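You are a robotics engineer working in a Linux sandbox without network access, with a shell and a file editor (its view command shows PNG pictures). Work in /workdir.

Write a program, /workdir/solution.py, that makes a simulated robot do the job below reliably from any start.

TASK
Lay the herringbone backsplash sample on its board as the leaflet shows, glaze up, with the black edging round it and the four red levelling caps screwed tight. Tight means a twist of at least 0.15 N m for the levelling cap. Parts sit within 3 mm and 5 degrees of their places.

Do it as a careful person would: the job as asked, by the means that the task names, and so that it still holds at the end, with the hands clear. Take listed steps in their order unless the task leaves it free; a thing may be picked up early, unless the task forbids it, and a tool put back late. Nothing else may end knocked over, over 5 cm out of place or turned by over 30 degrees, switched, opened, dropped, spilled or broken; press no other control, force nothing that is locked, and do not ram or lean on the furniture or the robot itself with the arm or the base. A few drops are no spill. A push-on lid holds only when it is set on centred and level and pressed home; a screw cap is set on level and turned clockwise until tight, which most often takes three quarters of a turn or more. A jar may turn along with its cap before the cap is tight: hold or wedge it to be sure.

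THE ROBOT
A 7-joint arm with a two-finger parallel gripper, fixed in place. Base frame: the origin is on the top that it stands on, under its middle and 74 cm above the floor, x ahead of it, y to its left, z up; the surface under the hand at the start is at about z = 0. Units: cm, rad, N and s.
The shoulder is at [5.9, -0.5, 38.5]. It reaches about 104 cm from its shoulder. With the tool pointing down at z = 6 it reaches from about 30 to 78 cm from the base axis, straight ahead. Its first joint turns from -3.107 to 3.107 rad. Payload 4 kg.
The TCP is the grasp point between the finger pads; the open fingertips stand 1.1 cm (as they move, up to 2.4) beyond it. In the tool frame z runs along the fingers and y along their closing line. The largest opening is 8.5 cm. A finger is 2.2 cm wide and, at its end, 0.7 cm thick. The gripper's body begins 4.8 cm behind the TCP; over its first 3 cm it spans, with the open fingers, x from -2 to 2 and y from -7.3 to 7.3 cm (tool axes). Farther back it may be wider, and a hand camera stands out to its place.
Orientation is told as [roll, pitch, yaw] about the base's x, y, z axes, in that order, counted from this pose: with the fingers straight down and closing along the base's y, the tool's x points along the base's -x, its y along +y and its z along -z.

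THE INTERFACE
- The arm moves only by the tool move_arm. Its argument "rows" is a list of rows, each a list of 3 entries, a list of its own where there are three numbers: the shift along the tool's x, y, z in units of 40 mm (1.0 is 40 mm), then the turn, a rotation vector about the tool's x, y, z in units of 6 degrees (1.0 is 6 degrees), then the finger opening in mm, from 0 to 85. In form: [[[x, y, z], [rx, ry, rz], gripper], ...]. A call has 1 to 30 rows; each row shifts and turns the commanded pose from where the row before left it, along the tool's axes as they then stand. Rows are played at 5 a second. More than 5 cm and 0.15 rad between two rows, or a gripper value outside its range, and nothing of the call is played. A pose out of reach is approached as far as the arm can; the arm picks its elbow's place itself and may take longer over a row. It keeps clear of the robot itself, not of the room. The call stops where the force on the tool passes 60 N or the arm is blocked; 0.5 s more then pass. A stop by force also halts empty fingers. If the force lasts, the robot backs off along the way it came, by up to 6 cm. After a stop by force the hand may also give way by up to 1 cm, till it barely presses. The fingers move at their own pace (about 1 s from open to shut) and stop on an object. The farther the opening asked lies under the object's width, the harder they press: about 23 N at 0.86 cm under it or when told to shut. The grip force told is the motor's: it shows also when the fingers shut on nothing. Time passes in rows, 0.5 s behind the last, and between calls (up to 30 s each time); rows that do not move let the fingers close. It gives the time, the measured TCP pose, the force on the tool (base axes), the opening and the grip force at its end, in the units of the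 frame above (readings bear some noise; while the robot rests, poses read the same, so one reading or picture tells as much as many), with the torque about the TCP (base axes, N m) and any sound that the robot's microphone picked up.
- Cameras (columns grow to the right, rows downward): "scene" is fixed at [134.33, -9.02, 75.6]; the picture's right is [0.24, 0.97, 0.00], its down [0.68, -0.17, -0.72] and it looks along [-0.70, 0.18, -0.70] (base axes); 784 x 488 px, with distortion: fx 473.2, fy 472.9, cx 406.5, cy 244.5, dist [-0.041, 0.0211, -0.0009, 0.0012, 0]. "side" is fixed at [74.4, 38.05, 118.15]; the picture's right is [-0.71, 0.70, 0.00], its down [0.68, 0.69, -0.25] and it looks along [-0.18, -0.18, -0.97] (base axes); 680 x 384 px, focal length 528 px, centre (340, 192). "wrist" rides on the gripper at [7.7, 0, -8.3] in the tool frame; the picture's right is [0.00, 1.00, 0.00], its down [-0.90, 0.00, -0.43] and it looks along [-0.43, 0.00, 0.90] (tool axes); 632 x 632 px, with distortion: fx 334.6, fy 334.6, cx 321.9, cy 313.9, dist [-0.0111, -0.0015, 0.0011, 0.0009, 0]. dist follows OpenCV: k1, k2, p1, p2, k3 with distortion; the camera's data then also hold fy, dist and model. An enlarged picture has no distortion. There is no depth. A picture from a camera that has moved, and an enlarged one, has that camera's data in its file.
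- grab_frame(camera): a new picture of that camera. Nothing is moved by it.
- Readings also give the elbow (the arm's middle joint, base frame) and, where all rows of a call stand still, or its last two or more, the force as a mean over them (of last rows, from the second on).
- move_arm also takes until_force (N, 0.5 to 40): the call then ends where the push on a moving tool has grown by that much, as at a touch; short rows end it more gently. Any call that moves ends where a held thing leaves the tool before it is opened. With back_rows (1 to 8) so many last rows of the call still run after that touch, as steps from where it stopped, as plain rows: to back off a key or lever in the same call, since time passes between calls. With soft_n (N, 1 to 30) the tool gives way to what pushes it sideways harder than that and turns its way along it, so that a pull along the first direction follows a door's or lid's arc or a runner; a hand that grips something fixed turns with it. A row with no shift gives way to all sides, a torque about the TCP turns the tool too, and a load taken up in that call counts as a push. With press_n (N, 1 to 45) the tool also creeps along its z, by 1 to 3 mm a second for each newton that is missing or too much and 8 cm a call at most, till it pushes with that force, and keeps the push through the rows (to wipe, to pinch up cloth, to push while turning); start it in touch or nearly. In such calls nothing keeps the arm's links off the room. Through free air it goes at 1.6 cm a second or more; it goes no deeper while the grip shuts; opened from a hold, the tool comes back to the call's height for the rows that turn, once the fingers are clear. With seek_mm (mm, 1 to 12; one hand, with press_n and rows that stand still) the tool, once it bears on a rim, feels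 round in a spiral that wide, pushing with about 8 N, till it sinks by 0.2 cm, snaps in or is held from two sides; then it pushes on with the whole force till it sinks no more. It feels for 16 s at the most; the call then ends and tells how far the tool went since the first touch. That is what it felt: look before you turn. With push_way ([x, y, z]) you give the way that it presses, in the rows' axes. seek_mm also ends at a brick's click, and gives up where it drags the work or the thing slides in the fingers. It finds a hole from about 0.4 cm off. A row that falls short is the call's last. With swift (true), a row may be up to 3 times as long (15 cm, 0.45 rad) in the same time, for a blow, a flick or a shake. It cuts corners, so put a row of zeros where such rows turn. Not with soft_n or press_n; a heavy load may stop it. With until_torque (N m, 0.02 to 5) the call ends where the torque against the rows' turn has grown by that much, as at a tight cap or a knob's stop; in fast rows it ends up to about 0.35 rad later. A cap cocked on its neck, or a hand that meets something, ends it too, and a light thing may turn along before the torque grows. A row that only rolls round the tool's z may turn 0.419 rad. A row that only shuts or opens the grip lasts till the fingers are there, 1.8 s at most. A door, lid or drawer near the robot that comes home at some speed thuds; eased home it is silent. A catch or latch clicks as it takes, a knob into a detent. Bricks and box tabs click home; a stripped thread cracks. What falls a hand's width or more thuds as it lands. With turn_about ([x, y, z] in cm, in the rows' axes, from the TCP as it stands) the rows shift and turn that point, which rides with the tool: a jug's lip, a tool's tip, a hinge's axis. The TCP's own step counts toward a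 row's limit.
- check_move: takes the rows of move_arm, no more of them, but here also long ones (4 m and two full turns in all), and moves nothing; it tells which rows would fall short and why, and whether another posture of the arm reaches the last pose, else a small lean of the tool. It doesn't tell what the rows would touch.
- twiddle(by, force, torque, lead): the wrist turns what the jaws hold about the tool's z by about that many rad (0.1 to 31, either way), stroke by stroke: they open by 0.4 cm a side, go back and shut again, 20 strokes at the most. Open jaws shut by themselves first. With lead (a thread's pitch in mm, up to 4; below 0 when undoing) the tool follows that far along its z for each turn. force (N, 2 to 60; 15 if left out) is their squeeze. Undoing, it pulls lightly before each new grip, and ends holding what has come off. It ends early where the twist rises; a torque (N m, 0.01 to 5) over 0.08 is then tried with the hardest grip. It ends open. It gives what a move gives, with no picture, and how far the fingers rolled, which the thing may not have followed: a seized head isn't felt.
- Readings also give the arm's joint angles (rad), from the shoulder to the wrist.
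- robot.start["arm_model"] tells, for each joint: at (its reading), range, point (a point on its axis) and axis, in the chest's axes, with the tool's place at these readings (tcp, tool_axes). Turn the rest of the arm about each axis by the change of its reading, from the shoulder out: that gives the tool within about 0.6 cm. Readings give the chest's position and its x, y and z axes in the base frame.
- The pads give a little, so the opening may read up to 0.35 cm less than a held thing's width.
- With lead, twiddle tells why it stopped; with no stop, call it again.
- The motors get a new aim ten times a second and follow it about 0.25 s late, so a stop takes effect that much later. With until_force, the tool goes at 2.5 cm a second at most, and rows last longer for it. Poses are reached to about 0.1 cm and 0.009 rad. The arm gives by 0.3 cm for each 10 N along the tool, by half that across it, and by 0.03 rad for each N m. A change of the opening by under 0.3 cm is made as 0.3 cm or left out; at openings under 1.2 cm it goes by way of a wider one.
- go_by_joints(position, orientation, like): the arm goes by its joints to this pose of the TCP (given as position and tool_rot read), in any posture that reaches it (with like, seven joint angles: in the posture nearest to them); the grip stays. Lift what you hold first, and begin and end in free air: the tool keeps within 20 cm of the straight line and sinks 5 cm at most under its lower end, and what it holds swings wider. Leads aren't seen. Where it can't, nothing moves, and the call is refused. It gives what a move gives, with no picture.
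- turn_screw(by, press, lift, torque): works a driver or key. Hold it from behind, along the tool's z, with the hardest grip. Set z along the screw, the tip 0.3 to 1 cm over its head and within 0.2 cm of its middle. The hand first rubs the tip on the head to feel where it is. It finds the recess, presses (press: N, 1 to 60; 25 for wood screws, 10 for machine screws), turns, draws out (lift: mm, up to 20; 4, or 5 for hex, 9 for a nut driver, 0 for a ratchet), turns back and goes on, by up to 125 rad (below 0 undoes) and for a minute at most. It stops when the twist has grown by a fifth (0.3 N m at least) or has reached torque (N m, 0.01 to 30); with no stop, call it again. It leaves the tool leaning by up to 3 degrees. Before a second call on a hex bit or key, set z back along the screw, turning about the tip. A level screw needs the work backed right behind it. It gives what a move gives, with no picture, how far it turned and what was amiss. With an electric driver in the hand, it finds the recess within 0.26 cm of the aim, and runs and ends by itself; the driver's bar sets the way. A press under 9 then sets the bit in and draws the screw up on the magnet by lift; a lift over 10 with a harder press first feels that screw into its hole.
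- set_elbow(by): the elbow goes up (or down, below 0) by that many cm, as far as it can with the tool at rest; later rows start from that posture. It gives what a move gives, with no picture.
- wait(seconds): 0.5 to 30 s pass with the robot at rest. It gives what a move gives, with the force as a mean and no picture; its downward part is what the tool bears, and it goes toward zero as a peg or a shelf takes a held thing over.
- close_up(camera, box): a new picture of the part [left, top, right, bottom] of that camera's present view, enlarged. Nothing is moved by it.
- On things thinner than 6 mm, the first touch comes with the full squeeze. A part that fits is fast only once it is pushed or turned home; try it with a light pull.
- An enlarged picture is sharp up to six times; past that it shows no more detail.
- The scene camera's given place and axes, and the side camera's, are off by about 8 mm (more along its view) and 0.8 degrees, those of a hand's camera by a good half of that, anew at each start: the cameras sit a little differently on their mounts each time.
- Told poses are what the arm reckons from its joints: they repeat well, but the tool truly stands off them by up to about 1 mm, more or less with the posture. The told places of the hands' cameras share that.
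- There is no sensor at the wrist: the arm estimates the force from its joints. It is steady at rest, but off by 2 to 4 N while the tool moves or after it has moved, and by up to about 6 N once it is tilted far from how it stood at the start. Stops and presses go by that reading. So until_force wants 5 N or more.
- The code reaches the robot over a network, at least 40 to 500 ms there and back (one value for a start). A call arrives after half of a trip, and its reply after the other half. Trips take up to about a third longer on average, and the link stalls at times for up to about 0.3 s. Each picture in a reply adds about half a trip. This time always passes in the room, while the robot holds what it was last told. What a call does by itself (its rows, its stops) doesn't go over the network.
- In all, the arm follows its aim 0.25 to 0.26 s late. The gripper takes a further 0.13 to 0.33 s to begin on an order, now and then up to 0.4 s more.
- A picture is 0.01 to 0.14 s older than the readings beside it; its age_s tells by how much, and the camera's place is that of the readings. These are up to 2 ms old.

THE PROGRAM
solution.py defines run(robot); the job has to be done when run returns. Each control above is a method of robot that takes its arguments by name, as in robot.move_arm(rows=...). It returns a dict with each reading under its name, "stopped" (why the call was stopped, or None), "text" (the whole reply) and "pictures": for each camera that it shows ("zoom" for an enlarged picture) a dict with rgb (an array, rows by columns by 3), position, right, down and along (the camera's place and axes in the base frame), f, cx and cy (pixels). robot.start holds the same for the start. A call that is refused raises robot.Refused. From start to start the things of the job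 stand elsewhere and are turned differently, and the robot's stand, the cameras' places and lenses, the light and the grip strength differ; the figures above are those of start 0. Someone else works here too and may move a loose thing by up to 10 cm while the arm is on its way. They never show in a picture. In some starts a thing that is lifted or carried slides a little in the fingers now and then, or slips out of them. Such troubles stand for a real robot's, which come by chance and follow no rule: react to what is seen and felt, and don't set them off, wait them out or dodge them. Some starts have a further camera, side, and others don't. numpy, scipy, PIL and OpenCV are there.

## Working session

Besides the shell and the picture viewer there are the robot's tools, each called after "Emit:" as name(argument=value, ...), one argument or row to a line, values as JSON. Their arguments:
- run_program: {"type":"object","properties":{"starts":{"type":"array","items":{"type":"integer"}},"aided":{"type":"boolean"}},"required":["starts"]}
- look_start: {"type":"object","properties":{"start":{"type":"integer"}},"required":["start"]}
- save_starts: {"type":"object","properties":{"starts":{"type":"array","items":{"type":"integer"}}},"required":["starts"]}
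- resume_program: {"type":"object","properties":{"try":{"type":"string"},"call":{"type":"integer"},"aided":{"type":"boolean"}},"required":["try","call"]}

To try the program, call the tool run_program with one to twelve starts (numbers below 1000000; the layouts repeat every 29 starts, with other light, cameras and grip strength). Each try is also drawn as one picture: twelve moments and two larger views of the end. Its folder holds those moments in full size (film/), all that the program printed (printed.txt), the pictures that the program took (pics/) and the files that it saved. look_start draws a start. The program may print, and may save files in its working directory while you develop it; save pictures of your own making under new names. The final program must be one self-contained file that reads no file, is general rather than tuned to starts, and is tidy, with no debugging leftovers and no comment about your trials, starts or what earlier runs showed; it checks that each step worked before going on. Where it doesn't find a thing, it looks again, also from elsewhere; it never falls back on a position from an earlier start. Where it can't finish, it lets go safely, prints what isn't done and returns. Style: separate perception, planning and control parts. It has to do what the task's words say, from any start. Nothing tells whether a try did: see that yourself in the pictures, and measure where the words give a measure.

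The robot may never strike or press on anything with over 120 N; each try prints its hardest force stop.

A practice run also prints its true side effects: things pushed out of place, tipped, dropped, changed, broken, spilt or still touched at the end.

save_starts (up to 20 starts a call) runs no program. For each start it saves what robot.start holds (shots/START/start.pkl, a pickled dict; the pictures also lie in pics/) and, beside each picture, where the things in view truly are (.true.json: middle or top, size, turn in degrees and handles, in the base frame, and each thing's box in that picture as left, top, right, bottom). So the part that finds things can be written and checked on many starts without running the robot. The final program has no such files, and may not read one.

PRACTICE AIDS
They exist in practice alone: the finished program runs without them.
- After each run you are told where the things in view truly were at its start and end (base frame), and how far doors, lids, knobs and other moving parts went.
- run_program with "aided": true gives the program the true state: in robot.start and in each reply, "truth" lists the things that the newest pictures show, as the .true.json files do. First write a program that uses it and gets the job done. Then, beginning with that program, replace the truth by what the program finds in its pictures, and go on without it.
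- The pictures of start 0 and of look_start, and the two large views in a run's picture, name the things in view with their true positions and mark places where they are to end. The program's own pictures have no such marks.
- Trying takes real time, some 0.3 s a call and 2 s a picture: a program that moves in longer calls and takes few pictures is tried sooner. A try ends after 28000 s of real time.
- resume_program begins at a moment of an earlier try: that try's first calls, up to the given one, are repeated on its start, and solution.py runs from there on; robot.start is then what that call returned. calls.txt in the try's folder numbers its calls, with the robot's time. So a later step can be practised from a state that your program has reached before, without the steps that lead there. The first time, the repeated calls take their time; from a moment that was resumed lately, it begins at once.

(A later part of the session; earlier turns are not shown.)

```bash
cd /workdir && cat src/e_job.py
```

```text
# ======================================================================================================
# The job
# ======================================================================================================

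SURVEY_HEIGHT = 42.0
SURVEY = ((-65, 38, 0.2), (-40, 50, 0.5), (-20, 38, 0.2), (0, 50, 0.5), (15, 38, 0.2), (35, 50, 0.5),
          (50, 38, 0.2), (65, 50, 0.5), (75, 38, 0.2))  # azimuth in degrees, radius, pitch
OVERVIEW_DISTANCE = 30.0
ATTEMPTS = 24  # for one place; a look and a move count one each
SEATED = (-0.3, 0.18)  # how far the top of a part that sits in its place may be felt below or above its height


class Job:
    """Does the leaflet's steps: for each part it looks, plans, acts and checks."""

    def __init__(self, robot):
        self.arm, self.linkage = Arm(robot), Linkage(robot.start)
        self.scene = self.planner = None
        self.sweep_shifts = itertools.cycle((0, 8, 16))  # degrees, so that each sweep looks from elsewhere
        self.load = None  # the kind of the part in the hand, and its frame in the tool's
        self.rim_error = None  # from the board's frame to the one that its rim gives in the overview

    # ---------------------------------------------------------------------------------- getting about

    def lift(self):
        """Goes straight up till the fingers, and what they hold, are above all parts."""
        arm = self.arm
        lowest = min(lowest_finger(arm.aim, 0), lowest_finger(arm.aim, arm.width))
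        if self.load:
            kind, frame = self.load
            lowest = heights(kind, arm.aim * frame).min()
        missing = self.scene.travel_height() - lowest
        if missing > 0.3:
            arm.move(raised(arm.aim, missing), stride=1.2)

    def travel(self, goal):
        self.lift()
        way = self.planner.route(self.arm.aim, goal, self.arm.width, self.load)
        if way is None:
            raise Hindered("no free way was found")
        self.arm.move(*way, stride=3.0 if self.load else 4.5)

    def high_pose(self, azimuth, radius, pitch):
        """A pose above all things, with the hand leaning outward."""
        point = self.linkage.shoulder * [1, 1, 0] + radius * direction(azimuth) + SURVEY_HEIGHT * UP
        return hand_pose(point, azimuth, pitch)

    def straighten(self):
        """Goes up, and there takes the usual posture by the joints."""
        x, y, _, heading, pitch, _ = coordinates(self.arm.aim)
        azimuth = np.arctan2(y, x)
        pose = self.high_pose(np.clip(azimuth, -1.2, 1.2), 50, 0.5)
        with suppress(Hindered):
            self.travel(hand_pose(pose.origin, heading - azimuth + np.clip(azimuth, -1.2, 1.2), min(pitch, 0.5)))
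        if self.arm.aim.origin[2] < SURVEY_HEIGHT - 8:
            self.arm.move(raised(self.arm.aim, SURVEY_HEIGHT - 8 - self.arm.aim.origin[2]))
        self.arm.swing(pose, self.linkage.posture(pose))

    def look(self):
        return self.arm.look().without(stand_corners(self.scene.leaflet))

    def look_at(self, point, distance, near):
        pose = self.planner.viewpoint(point, distance, near, self.arm.mount)
        if pose is None:
            raise Hindered("no viewpoint was found")
        if self.arm.is_contorted and not self.load:
            self.straighten()
        self.travel(pose)
        self.arm.raise_elbow()
        if self.load:
            return self.without_load(self.look())
        self.arm.set_fingers(WIDEST)
        return self.look()

    def look_at_part(self, part, near, stretch=1.0):
        return self.look_at(part.frame(UP * part.kind.height), stretch * max(20, 1.2 * part.kind.length), near)

    def look_at_board(self, distance=OVERVIEW_DISTANCE, turn=0.0):
        middle = self.scene.board([*RIM_MIDDLE, 0])
        return self.look_at(middle, distance, hand_pose(middle, np.arctan2(middle[1], middle[0]) + turn))

    def without_load(self, view):
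        kind, frame = self.load
        return view.without((view.tool * frame)(part_corners(kind, 0.5)))

    # ---------------------------------------------------------------------------------- finding things

    def sweep(self, shift):
        """Wrist views from high up, near and far in turn, all round the arm's front."""
        arm, views = self.arm, []
        poses = [self.high_pose(np.radians(degrees - shift), radius, pitch) for degrees, radius, pitch in SURVEY]
        if self.scene is None:
            arm.move(raised(arm.aim, SURVEY_HEIGHT - arm.aim.origin[2]))
        for pose in poses[::-1] if arm.aim.origin[1] > 0 else poses:
            try:
                if self.scene:
                    self.travel(pose)
                    arm.set_fingers(WIDEST)
                else:
                    arm.swing(pose, self.linkage.posture(pose))
            except Hindered:
                continue
            views.append(arm.look())
        return views

    def survey(self):
        """Finds the board and the leaflet, calibrates the wrist camera on the board, and finds the parts."""
        views = []
        for _ in range(3):
            views += self.sweep(next(self.sweep_shifts))
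            room = self.arm.look_from_room()
            board = find_board(views) or find_board([room])
            leaflet = board and find_leaflet([*views, room], board)
            if leaflet:
                break
        else:
            raise Hindered("the board and its leaflet were not found")
        self.scene = Scene(board, leaflet)
        self.planner = Planner(self.linkage, self.scene)
        self.calibrate(views)
        self.scene.leaflet = find_leaflet(views, self.scene.board) or leaflet
        self.take_stock(views)

    def calibrate(self, far_views):
        arm, scene = self.arm, self.scene
        for more in (0, 3, 6):
            views = [self.look_at_board(distance + more, turn) for distance, turn in ((19, -1.3), (24, 1.3))]
            views.append(self.look_at_board())
            scene.board = find_board(views[2:]) or scene.board
            error, board, agreeing = calibrate(views + far_views, scene.board)
            if agreeing < 90:
                error, board, agreeing = calibrate(views, scene.board)
            if agreeing >= 50:
                arm.camera_error, scene.board = error, board
                for view in views + far_views:
                    view.camera = view.told.nudged(error)
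                self.rim_error = board.inverse() * fit_board(views[2], board, 0.2).frame
                return
        raise Hindered("the spacers on the board could not be made out")

    def take_stock(self, views):
        scene = self.scene
        views = [view.without(stand_corners(scene.leaflet)) for view in views]
        strays = [replace(part, failures=0) for part in scene.loose if part.astray]
        found = [part for part in find_parts(views, scene.board)
                 if not any(stray.kind is part.kind and overlaps(stray, part) for stray in strays)]
        found = strays + sorted(found, key=lambda part: -part.score)
        scene.loose = [part for index, part in enumerate(found)
                       if sum(other.kind is part.kind for other in found[:index]) < scene.wanted(part.kind)
                       or part.score > 1.7]
        scene.table = Table(views, scene.board, scene.leaflet, scene.loose)

    def search(self, kind, *spots):
        """Looks over the whole table anew; if a part still lacks, it may lie at one of the spots or on the board."""
        scene = self.scene
        self.take_stock(self.sweep(next(self.sweep_shifts)))
        for spot in (*spots, *scene.board([(-8, 1, BED), (8, 1, BED)])):
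            if scene.lacks(kind):
                scene.loose.append(Part(kind, Frame.level(*spot), astray=True))
                self.trace(scene.loose[-1], self.arm.aim)

    def follow_board(self):
        """Measures the board anew, as it may have been shifted. Gives the view of it."""
        scene = self.scene
        for stretch in (1.0, 1.6, 1.0, 2.0, 1.0):
            view = self.look_at_board(stretch * OVERVIEW_DISTANCE)
            fit = fit_board(view, scene.board, 0.5)
            if fit.support > 0.7 and stretch == 1:
                scene.move_board(fit_board(view, fit.frame, 0.2).frame * self.rim_error.inverse())
                return view
            scene.move_board(find_board([view], scene.board) or scene.board)
        raise Hindered("the board was lost from sight")

    def measure(self, part, near):
        """Measures a loose part from close by, and its neighbours. Tells whether it was found."""
        part.score, (_, _, _, heading, pitch, _) = 0.0, coordinates(near)
        for stretch, turn in ((1.0, 0), (1.2, 1.0), (1.8, -0.5)):
            self.update(self.look_at_part(part, hand_pose(near.origin, heading + turn, pitch), stretch))
            if part.score or part not in self.scene.loose:
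                return part in self.scene.loose
        self.scene.loose.remove(part)
        return False

    def update(self, view):
        """Brings the parts on the table in line with a view."""
        scene = self.scene
        for part in [part for part in scene.loose if not part.astray]:
            fit = fit_resting(view, part.kind, part.frame, 1.0)
            fit = fit_resting(view, part.kind, fit.frame, 0.2)
            if (fit.sighted > 0.75 and fit.support > 0.55
                    and (part.kind.shape != "edging" or is_edging(view, part.kind, fit.frame))):
                part.frame, part.score = fit.frame, fit.support
                if part.kind.colour == "white" and tile_colour(view, part.kind, part.frame) == "green":
                    part.kind = GREEN if part.kind is WHITE else GREEN_HALF
            elif fit.sighted > 0.9:
                part.score = 0.0
        shapes = {place.kind.shape for place in PLACES if scene.lacks(place.kind)}
        for part in find_parts([view], scene.board, sorted(shapes)):
            there = [known for known in scene.loose if overlaps(part, known)]
            if not any(known.score for known in there):
                scene.loose = [known for known in scene.loose if known not in there] + [part]

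    def trace(self, part, near):
        """Looks from two sides for a part that has gone astray. Tells whether it was found."""
        scene, heading = self.scene, coordinates(near)[3]
        known = [other for other in (*scene.loose, *scene.laid.values()) if other is not part]
        for stretch, turns in ((1.2, (0, 1.2)), (1.6, (-1.2, 0.6))):
            views = [self.look_at_part(part, hand_pose(near.origin, heading + turn), stretch) for turn in turns]
            frame = find_stray(views, part.kind, part.frame.origin, known, scene.board)
            if frame:
                part.frame = settled(part.kind, frame)
                on_table = part.frame.origin[2] == 0
                if part.kind.shape == "edging":
                    part.roll = self.measure_roll(part) if on_table else None
                if on_table and not part.is_toppled:
                    part.astray = False
                    self.update(views[-1])
                return part in scene.loose
        scene.loose.remove(part)
        return False

    def measure_roll(self, edging):
        """Looks along an edging at each of its ends."""
        views, half = [], edging.kind.length / 2
        for sign, turn in ((-1, 0), (1, np.pi)):
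            inward = edging.frame([sign * (half - 9), 0, 0])
            self.look_at(inward, 19, hand_pose(inward, edging.frame.angle + turn))
            views.append(self.arm.look_closely(edging.frame([sign * half, 0, 1])))
        return edging_roll(views, edging)

    # ------------------------------------------------------------------------------------ moving parts

    def slide(self, move):
        """Drags a tile over the table with the fingertips on its glaze."""
        arm, first = self.arm, move.track[0]
        self.travel(raised(first, self.scene.travel_height() - move.part.kind.height))
        arm.set_fingers(move.opening)
        if not arm.feel(raised(first, -1.5)) or abs(arm.pose.origin[2] - first.origin[2]) > 0.6:
            raise Hindered("the fingers did not come down on the tile")
        sag = arm.aim.origin[2] - first.origin[2]
        move.part.frame = move.goal
        arm.drag(*(raised(pose, sag) for pose in move.track[1:]))

    def pick(self, move):
        arm, part, pose = self.arm, move.part, move.first_pose
        self.travel(self.scene.above(pose, part))
        arm.set_fingers(move.opening)
        arm.feel(pose)
        if arm.pose.origin[2] > pose.origin[2] + 0.2:
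            raise Hindered("the fingers met something beside the part")
        along, _, deeper = pose.local(arm.aim.origin)
        if self.scene.is_on_stud(part):
            arm.unscrew(part)
        else:
            arm.grip(part)
        if not arm.holds(part):
            arm.set_fingers(move.opening)
            raise Hindered("the fingers did not close on the part")
        self.scene.loose.remove(part)
        self.load = part.kind, squared(move.hold).nudged([along, 0, deeper, 0, 0, 0]).inverse()

    def carry(self, move):
        """Takes a part to its goal. If that fails, the part is put back, or noted where it fell."""
        self.pick(move)
        try:
            self.hover(move)
            self.set_down(move)
        except TROUBLES:
            self.put_back(move.part)
            raise
        part = Part(move.part.kind, move.goal, astray=move.part.astray and not move.place)
        if move.place:
            self.check(part, move.place)
        else:
            self.scene.loose.append(part)

    def over_goal(self, move, underside):
        """The tool's pose with the held part's underside that high over its goal, and a little off the studs."""
        pose = move.goal * self.load[1].inverse()
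        dodge = self.scene.board.axes @ away_from_studs(move.place) if move.place else np.zeros(3)
        rise = underside - heights(move.part.kind, move.goal).min()
        return Frame(pose.axes, pose.origin + 0.3 * dodge + rise * UP)

    def hover(self, move):
        """Brings the part over its goal, and sees how it lies in the hand and whether the board is still there."""
        scene, kind = self.scene, move.part.kind
        for looked_for_board in (False, True):
            self.travel(self.over_goal(move, scene.travel_height()))
            if not self.arm.holds(move.part):
                raise Hindered("the part slipped out")
            if not move.place:
                return
            view = self.look()
            if kind.shape != "edging":
                self.load = kind, view.tool.inverse() * fit_held(view, kind, view.tool * self.load[1])
            if looked_for_board or board_is_at(self.without_load(view), scene.board):
                return
            goal_on_board = scene.board.inverse() * move.goal
            self.follow_board()
            move.goal = scene.board * goal_on_board

    def set_down(self, move):
        arm, kind = self.arm, move.part.kind
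        pose = release_pose(move, self.load[1].inverse())
        arm.move(self.over_goal(move, self.scene.travel_height() - 0.3))
        if not move.place:
            arm.feel(raised(pose, 0.05))
        elif kind is CAP:
            arm.feel(pose, stride=0.25)
            if arm.holds(move.part) and arm.pose.origin[2] > pose.origin[2] + 1.1:
                arm.seek()
        else:
            arm.feel(self.over_goal(move, 3.5), raised(pose, 0.6), pose, stride=0.35)
        if not arm.holds(move.part):
            raise Hindered("the part slipped out")
        if arm.pose.origin[2] > pose.origin[2] + (1.1 if kind is CAP else 0.7):
            raise Hindered("the part met something above its goal")
        self.load = None
        if move.place and kind is CAP:
            if not arm.screw_tight():
                raise Hindered("the cap did not come tight")
        else:
            arm.set_fingers(move.part.grip_width + (1.4 if kind is CAP else 0.8))

    def put_back(self, part):
        """Sets a held part down where it came from, or else right here; it has to be looked for afterward."""
        arm = self.arm
        frame = self.load[1] if self.load else part.frame
        if self.load and arm.holds(part):
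            pose = part.frame * frame.inverse()
            with suppress(Hindered):
                self.travel(self.scene.above(pose, part))
            arm.feel(raised(arm.aim, pose.origin[2] - arm.aim.origin[2]))
        x, y, _ = (arm.pose * frame).origin if self.load else arm.pose.origin
        self.load = None
        self.scene.loose.append(Part(part.kind, Frame.level(x, y, BED), astray=True))
        arm.set_fingers(max(arm.width, part.grip_width) + 0.8)

    # ---------------------------------------------------------------------------------------- checking

    def touch(self, part, place, along=0.0):
        """Sets the fingertips on a part. Gives how far its top stands above where it should be."""
        arm, opening = self.arm, 2.4 if part.kind.shape == "tile" else 0.0
        top = place_frame(self.scene.board, place).origin[2] + part.kind.height
        point = part.frame([along * part.kind.length, 0, 0]) * [1, 1, 0] + top * UP
        pose = self.planner.touching(point, part.frame.angle, opening, arm.aim)
        if pose is None:
            raise Hindered("the part could not be touched")
        self.travel(raised(pose, max(self.scene.travel_height(), top + 1.5) - top))
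        arm.set_fingers(opening)
        arm.feel(raised(pose, 1.0), raised(pose, -0.7), stride=0.3)
        return arm.pose.origin[2] - pose.origin[2]

    def check(self, part, place):
        """Feels whether a part sits in its place. An edging that rests on the rim is nudged into its slot."""
        scene, high = self.scene, None
        scene.laid[place] = part
        try:
            for nudges_left in (3, 2, 1, 0):
                spots = (-0.33, 0.33) if part.kind.shape == "edging" else (0.0,)
                rises = [self.touch(part, place, along) for along in spots]
                if SEATED[0] < min(rises) and max(rises) < SEATED[1]:
                    return
                if part.kind.shape != "edging" or min(rises) < SEATED[0] or max(rises) > 1.8 or not nudges_left:
                    raise Hindered("the part does not sit in its place")
                high = spots[np.argmax([rise - 0.1 * (spot == high) for spot, rise in zip(spots, rises)])]
                steps = edging_nudges(-np.sign(high) * part.frame.axes[:, 0], towards(scene.board, part.frame))
                self.nudge(part, place, steps, high)
        except Hindered:
            scene.loose.append(replace(scene.laid.pop(place), astray=True))
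            raise

    def nudge(self, part, place, steps, along=0.0):
        """Presses on a part and drags it step by step till it sinks into its place."""
        arm, rise = self.arm, self.touch(part, place, along)
        level = arm.pose.origin[2] - rise
        for step in steps if rise > SEATED[1] else ():
            arm.drag(step * arm.aim)
            if arm.pose.origin[2] < level + SEATED[1]:
                break
        self.follow_board()

    def inspect(self):
        """Looks over the laid parts; one that is in doubt is looked at closely, and taken up again if it is amiss."""
        scene, view = self.scene, self.follow_board()
        clamped = any(place.kind is CAP for place in scene.laid)
        for place, part in list(scene.laid.items()):
            if clamped and part.kind.shape == "tile":
                continue
            if not is_in_place(view, part) and not is_in_place(self.look_at_part(part, self.arm.aim), part):
                with suppress(Hindered):
                    self.check(part, place)

    # --------------------------------------------------------------------------------------- the steps

    def act(self, move):
        if move.track:
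            self.slide(move)
        elif move.nudges:
            self.nudge(move.part, move.place, move.nudges)
            self.scene.loose.remove(move.part)
            self.check(Part(move.part.kind, place_frame(self.scene.board, move.place)), move.place)
        else:
            self.carry(move)

    def attempt(self, move):
        """Acts, and keeps count of failures: a part that resists twice may not lie as it seems to."""
        try:
            self.act(move)
            move.part.failures = 0
        except Hindered:
            move.part.failures += 1
            move.part.astray |= move.part.failures > 1
            raise

    def lay(self, place):
        """Brings a part to the place. Each part is measured right before it is moved."""
        scene, measured, trouble = self.scene, [], "no part was found for it"
        for _ in range(ATTEMPTS):
            try:
                stray = next((part for part in scene.loose if part.astray and part not in measured), None)
                move = None if stray else self.planner.next_move(place)
                if stray:
                    if self.trace(stray, self.arm.aim):
                        measured.append(stray)
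                    else:
                        self.search(stray.kind, stray.frame.origin)
                elif move is None:
                    measured = []
                    self.search(place.kind)
                elif move.part not in measured:
                    measured += [move.part] * self.measure(move.part, move.first_pose)
                else:
                    measured = []
                    self.attempt(move)
            except TROUBLES as hindrance:
                trouble = str(hindrance)
            if place in scene.laid:
                return
        raise Hindered(f"{place}: {trouble}")

    def work(self):
        """Lays the parts step by step, and looks the board over after each step and after each cap."""
        stages = [*LEAFLET_STEPS[:-1], *((place,) for place in LEAFLET_STEPS[-1])]
        for count in range(1, len(stages) + 1):
            due = list(itertools.chain(*stages[:count]))
            for _ in range(3):
                for place in due:
                    if place not in self.scene.laid:
                        self.lay(place)
                self.inspect()
                if all(place in self.scene.laid for place in due):
                    break
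            else:
                raise Hindered("the parts did not stay in their places")

    def withdraw(self):
        """Takes the open hand up and away from the work."""
        if self.scene:
            with suppress(*TROUBLES):
                self.arm.set_fingers(self.arm.width + 0.8)
                self.lift()
                self.look_at_board()

    def undone(self):
        return [place for place in PLACES if self.scene is None or place not in self.scene.laid]


def run(robot):
    job = Job(robot)
    try:
        job.survey()
        job.work()
    except TROUBLES as trouble:
        print(f"Stopped: {trouble}")
    job.withdraw()
    for place in job.undone():
        print(f"Not done: {place}")
```

```bash
cd /workdir && cat src/d_control.py; cat dev/shim.py
```

```text
# ======================================================================================================
# Control
# ======================================================================================================

TOUCH = 6.0
PRESS = 7.0
PROOF_TWIST = CAP_TIGHT + 0.05
FINAL_TWIST = 3 * CAP_TIGHT


class Hindered(Exception):
    """A step did not go as planned; the message tells how."""


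TROUBLES = (Hindered, ValueError, cv2.error)  # the latter two come from fits to pictures that show too little


class Arm:
    """The robot's arm, hand and cameras.

    Rows count from the commanded pose, so `aim` keeps track of it. Each wrist picture sets it afresh,
    which makes the moves that follow relative to what that picture shows.
    """
    UNTURNED = np.diag([-1.0, 1.0, -1.0])

    def __init__(self, robot):
        self.robot, self.reading = robot, robot.start
        self.opening = WIDEST
        self.camera_error = np.zeros(6)
        self.mount, self.offset, self._mountings = None, np.zeros(3), []
        self._learn_mount(View(robot.start["pictures"]["wrist"]))
        self.aim = self.pose

    @property
    def pose(self):
        axes = Rotation.from_euler("xyz", self.reading["tool_rot"]).as_matrix() @ self.UNTURNED
        return Frame(axes, self.reading["position"] + self.offset)

    @property
    def width(self):
        return self.reading["gripper_width"]

    @property
    def is_contorted(self):
        """Whether the elbow has sunk, or the wrist is wound up, straight or bent the other way round."""
        _, _, elbow, _, forearm, wrist, hand = self.reading["joint angles"]
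        return wrist < 0.1 or abs(forearm) > 1.6 or abs(elbow) > 1.4 or abs(hand) > 3.0

    def is_at_aim(self, distance, turn):
        miss = self.aim.inverse() * self.pose
        return np.linalg.norm(miss.origin) < distance and Rotation.from_matrix(miss.axes).magnitude() < turn

    def _do(self, control, **arguments):
        try:
            reply = getattr(self.robot, control)(**arguments)
        except self.robot.Refused as refusal:
            raise Hindered(f"{control} was refused: {refusal}") from None
        if "position" in reply:
            self.reading = reply
        return reply

    def _learn_mount(self, view):
        """The told camera's place on the tool, and the offset between the told places of the two."""
        self._mountings.append((self.pose.axes, view.told.axes, view.told.origin - self.reading["position"]))
        tools, cameras, shifts = (np.array(column) for column in zip(*self._mountings))
        matrix = np.vstack([np.hstack([tool, np.eye(3)[:, :2]]) for tool in tools] + [0.3 * np.eye(5)[3:]])
        solution = np.linalg.lstsq(matrix, np.append(shifts, [0, 0]), rcond=None)[0]
        turn = Rotation.from_matrix(tools.transpose(0, 2, 1) @ cameras).mean()
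        self.mount, self.offset = Frame(turn.as_matrix(), solution[:3]), np.append(solution[3:], 0)

    def look(self):
        """A wrist picture with the hand masked out."""
        view = View(self._do("grab_frame", camera="wrist")["pictures"]["wrist"])
        self._learn_mount(view)
        view.camera = view.told.nudged(self.camera_error)
        self.aim = view.tool = view.told * self.mount.inverse()
        return view.without(*map(view.tool, hand_solids(self.width)))

    def look_closely(self, point):
        """A wrist picture of the surroundings of a point, enlarged."""
        view = self.look()
        pixel, depth = view.project(point)
        half = 2.6 * view.focal[0] / max(depth, 8)
        middle = np.clip(pixel, half, np.array(view.open.shape[::-1]) - half)
        box = np.concatenate([middle - half, middle + half]).astype(int).tolist()
        enlarged = View(self._do("close_up", camera="wrist", box=box)["pictures"]["zoom"])
        enlarged.camera = view.camera * view.told.inverse() * enlarged.told
        return enlarged

    def look_from_room(self):
        return View(self._do("grab_frame", camera="scene")["pictures"]["scene"])

    def _play(self, poses, stride, turn, **options):
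        """Goes through the poses on straight ways. Gives the reason if it was stopped."""
        stops = [coordinates(pose) for pose in (self.aim, *poses)]
        way = np.vstack([stops[0], *(between(a, b, stride, turn)[1:] for a, b in zip(stops, stops[1:]))])
        frames = [hand_pose(row[:3], *row[3:]) for row in way]
        steps = [before.inverse() * after for before, after in zip(frames, frames[1:])]
        rows = [[(step.origin / 4).tolist(), (Rotation.from_matrix(step.axes).as_rotvec() / np.radians(6)).tolist(),
                 self.opening * 10] for step in steps]
        for first in range(0, len(rows), 30):
            stopped = self._do("move_arm", rows=rows[first:first + 30], **options)["stopped"]
            if stopped:
                self.aim = self.pose
                return stopped
        self.aim = poses[-1]
        return None

    def move(self, *poses, stride=4.0):
        """Moves through free air."""
        stopped = self._play(poses, stride, 0.13)
        if not self.is_at_aim(0.25, 0.03):
            self._do("wait", seconds=1.0)
        arrived = not stopped and self.is_at_aim(1.8, 0.1)
        if not self.is_at_aim(0.25, 0.03):
            self.aim = self.pose
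        if not arrived:
            raise Hindered(f"a move was stopped: {stopped or 'it fell short'}")

    def feel(self, *poses, stride=0.5):
        """Moves slowly and stops at a touch. Tells whether there was one."""
        return self._play(poses, stride, 0.05, until_force=TOUCH) is not None

    def drag(self, *poses, stride=0.8):
        """Moves while pressing downward on what the fingertips touch."""
        stopped = self._play(poses, stride, 0.04, press_n=PRESS, push_way=(-UP @ self.aim.axes).tolist())
        self.aim = self.pose
        if stopped:
            raise Hindered(f"a slide was stopped: {stopped}")

    def seek(self):
        """Feels round for the spot where the held part sinks."""
        self._do("move_arm", rows=[[[0, 0, 0], [0, 0, 0], self.opening * 10]] * 3, press_n=PRESS + 1, seek_mm=6)
        self.aim = self.pose

    def swing(self, pose, posture):
        """Goes to a pose by the joints, so that the arm takes up that posture."""
        turn = Rotation.from_matrix(pose.axes @ self.UNTURNED).as_euler("xyz")
        stopped = self._do("go_by_joints", position=(pose.origin - self.offset).tolist(), orientation=turn.tolist(),
                           like=posture)["stopped"]
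        self.aim = self.pose
        if stopped:
            raise Hindered(f"a move was stopped: {stopped}")

    def raise_elbow(self):
        if abs(self.reading["joint angles"][2]) > 0.4:
            self._do("set_elbow", by=20)
            self.aim = self.pose

    def set_fingers(self, opening):
        if abs(opening - self.opening) > 0.05:
            self.opening = float(np.clip(opening, 0, WIDEST))
            self._do("move_arm", rows=[[[0, 0, 0], [0, 0, 0], self.opening * 10]])

    def grip(self, part):
        self.set_fingers(part.grip_width - 1.5)

    def holds(self, part):
        """Whether the opening suits the part. An edging that has rolled is a little wider than an upright one."""
        slack = 0.05 if part.kind.shape == "edging" and not part.is_toppled else 0.3
        return -0.45 < self.width - part.grip_width < slack

    def twist(self, angle, torque):
        """Turns the cap between the fingers, clockwise if the angle is above 0, and lets go.

        Gives how far the fingers turned before the twist rose to the torque, or None if it never did.
        """
        reply = self._do("twiddle", by=angle, torque=torque, lead=float(np.copysign(CAP_LEAD_MM, angle)))
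        self.aim, self.opening = self.pose, self.width
        return abs(reply["fingers rolled"]) if "rose" in (reply["stopped"] or "") else None

    def unwind(self):
        """Turns the hand back from the end of its joint's range, where twisting leaves it."""
        step = self.reading["joint angles"][6] / 10 / np.radians(6)
        self._do("move_arm", rows=[[[0, 0, 0], [0, 0, step], self.opening * 10]] * 10)
        self.aim = self.pose
        self.raise_elbow()

    def unscrew(self, cap):
        """Undoes the cap between the fingers, and draws it off its stud."""
        for _ in range(3):
            self.twist(-4 * np.pi, 2 * FINAL_TWIST)
            if self.holds(cap):
                self.grip(cap)
                self.feel(raised(self.aim, 1.5))
                break
        self.unwind()

    def screw_tight(self):
        """Runs the cap down, gives it a last firm turn, and tells whether it then stands the proof twist."""
        turned = None
        for _ in range(5):
            if self.twist(4 * np.pi, PROOF_TWIST) is not None:
                self.twist(0.8, FINAL_TWIST)
                turned = self.twist(1.0, PROOF_TWIST)
                if turned is not None and turned < 0.5:
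                    break
        self.unwind()
        return turned is not None and turned < 0.5
# ---- dev shim
import time as _t, os as _os, pickle as _pk, sys as _sys
_log=open('log.txt','w'); _n=[0]; _depth=[0]; _truth=[None]
def _f(v):
    if isinstance(v,Frame):
        if v.axes[2,2]<0:
            c=coordinates(v); return '<%.2f %.2f %.2f h%.2f p%.2f r%.2f>'%tuple(c)
        return '(%.2f %.2f %.2f|%.1f%s)'%(*v.origin,np.degrees(v.angle),' lean%.3f'%v.lean if v.lean>.002 else '')
    if isinstance(v,Part): return v.kind.name+_f(v.frame)+'*'*v.astray
    if isinstance(v,Kind): return v.name
    if isinstance(v,Fit): return 'Fit%s s%.2f/%.2f'%(_f(v.frame),v.support,v.sighted)
    if isinstance(v,Move): return '%s %s hold%s o%.1f -> %s c%.1f'%('SLIDE' if v.track else 'NUDGE' if v.nudges else 'LAY' if v.place else 'SHIFT',_f(v.part),_f(v.hold),v.opening,_f(v.goal),v.cost)
    if isinstance(v,View): return 'view%s'%getattr(v,'n','')
    if isinstance(v,(float,np.floating)): return '%.3f'%v
    if isinstance(v,np.ndarray): return str(v.round(3).tolist()) if v.size<10 else 'arr'
    if isinstance(v,(list,tuple)): return '['+', '.join(map(_f,v))+']' if len(v)<8 else '[%d]'%len(v)
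    if isinstance(v,(Job,Arm,Planner)): return ''
    return str(v)[:150]
def _say(*a): print(' '*_depth[0]+' '.join(a),file=_log,flush=True)
def _wrap(owner,name,args=True,enter=True,only=None):
    g=globals(); fn=g[name] if owner is None else getattr(owner,name)
    def w(*a,**k):
        if only and _sys._getframe(1).f_code.co_name not in only: return fn(*a,**k)
        txt=name+' '+(' '.join(map(_f,a)) if args else '')
        if enter: _say('>',txt)
        _depth[0]+=1; t=_t.process_time()
        try: r=fn(*a,**k)
        except Hindered as e:
            _depth[0]-=1; _say('!',name,str(e)[:200]); raise
        except Exception as e:
            import traceback; _depth[0]-=1; _say('!',name,'EXC',repr(e)[:200]); print(traceback.format_exc(),file=_texts,flush=True); raise
        _depth[0]-=1; t=_t.process_time()-t
        if r is not None or not enter: _say('=',name if enter else txt,'->',_f(r),'[%.1fs]'%t if t>1 else '')
        return r
    if owner is None: g[name]=w
    else: setattr(owner,name,w)
_do0=Arm._do
def _do(self,control,**k):
    _n[0]+=1; r=_do0(self,control,**k)
    if 'truth' in r and r.get('pictures'):
        tr=r['truth']; tr=tr['things'] if isinstance(tr,dict) else tr
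        near=[t for t in tr if np.linalg.norm(np.array(t['centre'][:2])-self.pose.origin[:2])<9]
        _say('  truth',*['%s %s y%s t%s;'%(t['name'],t['centre'],t['yaw'],t.get('tilt')) for t in near])
    if control=='close_up': _say('#%d zoom'%_n[0],str(k['box'])); return r
    if control=='grab_frame': _say('#%d pic %s w%.2f'%(_n[0],k['camera'],self.width))
    else: _say('#%d'%_n[0],control[:5],'t%.0f'%r['time'],_f(self.pose),'F%s'%r['contact_force'],'M%.2f w%.2f'%(r['moment'][2],r['gripper_width']),'q3 %.2f q7 %.2f'%(r['joint angles'][2],r['joint angles'][6]),(r.get('stopped') or '')[:110],str(r.get('sound') or r.get('sounds') or ''))
    if control!='grab_frame' and (control!='move_arm' or r.get('stopped')): print('#%d'%_n[0],r['text'],file=_texts,flush=True)
    return r
Arm._do=_do; _texts=open('texts.txt','w')
_look0=Arm.look
def _look(self):
    v=_look0(self); v.n=_n[0]; return v
Arm.look=_look
for _m in [m for m in vars(Job) if m[0]!='_' and m not in ('travel','look_at','look_at_part','look','look_at_board','without_load','lift','over_goal','act','work','attempt','undone','high_pose')]: _wrap(Job,_m,args=_m not in ('take_stock','calibrate'))
_wrap(None,'fit_held',enter=False); _wrap(Planner,'next_move',args=False,enter=False); _wrap(Arm,'twist',enter=False)
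for _m in ('find_board','find_leaflet','calibrate','find_stray','board_is_at'): _wrap(None,_m,args=False,enter=False)
_jobs=[m for m in vars(Job) if m!='update']+['board_is_at','is_in_place']
_wrap(None,'is_in_place',enter=False)
for _m in ('fit_part','fit_board','fit_resting'): _wrap(None,_m,enter=False,only=_jobs)
_er=edging_roll
def edging_roll(views,part):
    _pk.dump(dict(views=[{k:(vars(x) if isinstance(x,Frame) else x.astype(np.uint8) if k=='rgb' else x) for k,x in vars(v).items()} for v in views],frame=vars(part.frame),length=part.kind.length),open('roll%d.pkl'%_n[0],'wb'))
    return _er(views,part)
_ts=Job.take_stock
def _take(self,views):
    _ts(self,views)
    for p in self.scene.loose: _say('   ',_f(p),'%.2f'%p.score)
    _pk.dump(dict(board=vars(self.scene.board),leaflet=vars(self.scene.leaflet),loose=[(p.kind.name,vars(p.frame)) for p in self.scene.loose],error=self.arm.camera_error,views=[v.n for v in views]),open('stock%d.pkl'%_n[0],'wb'))
Job.take_stock=_take
_up=Job.update
def _update(self,view):
    before={p:(p.kind,p.frame) for p in self.scene.loose}; _up(self,view)
    for p in self.scene.loose:
        if p not in before: _say('   new',_f(p),'%.2f'%p.score)
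        elif np.linalg.norm(p.frame.origin-before[p][1].origin)>.3 or p.kind is not before[p][0]: _say('   moved',_f(before[p][1]),_f(p))
    for p in before:
        if p not in self.scene.loose: _say('   gone',_f(p))
Job.update=_update
if _os.path.exists('/workdir/dev/extra.py'): exec(open('/workdir/dev/extra.py').read())
```

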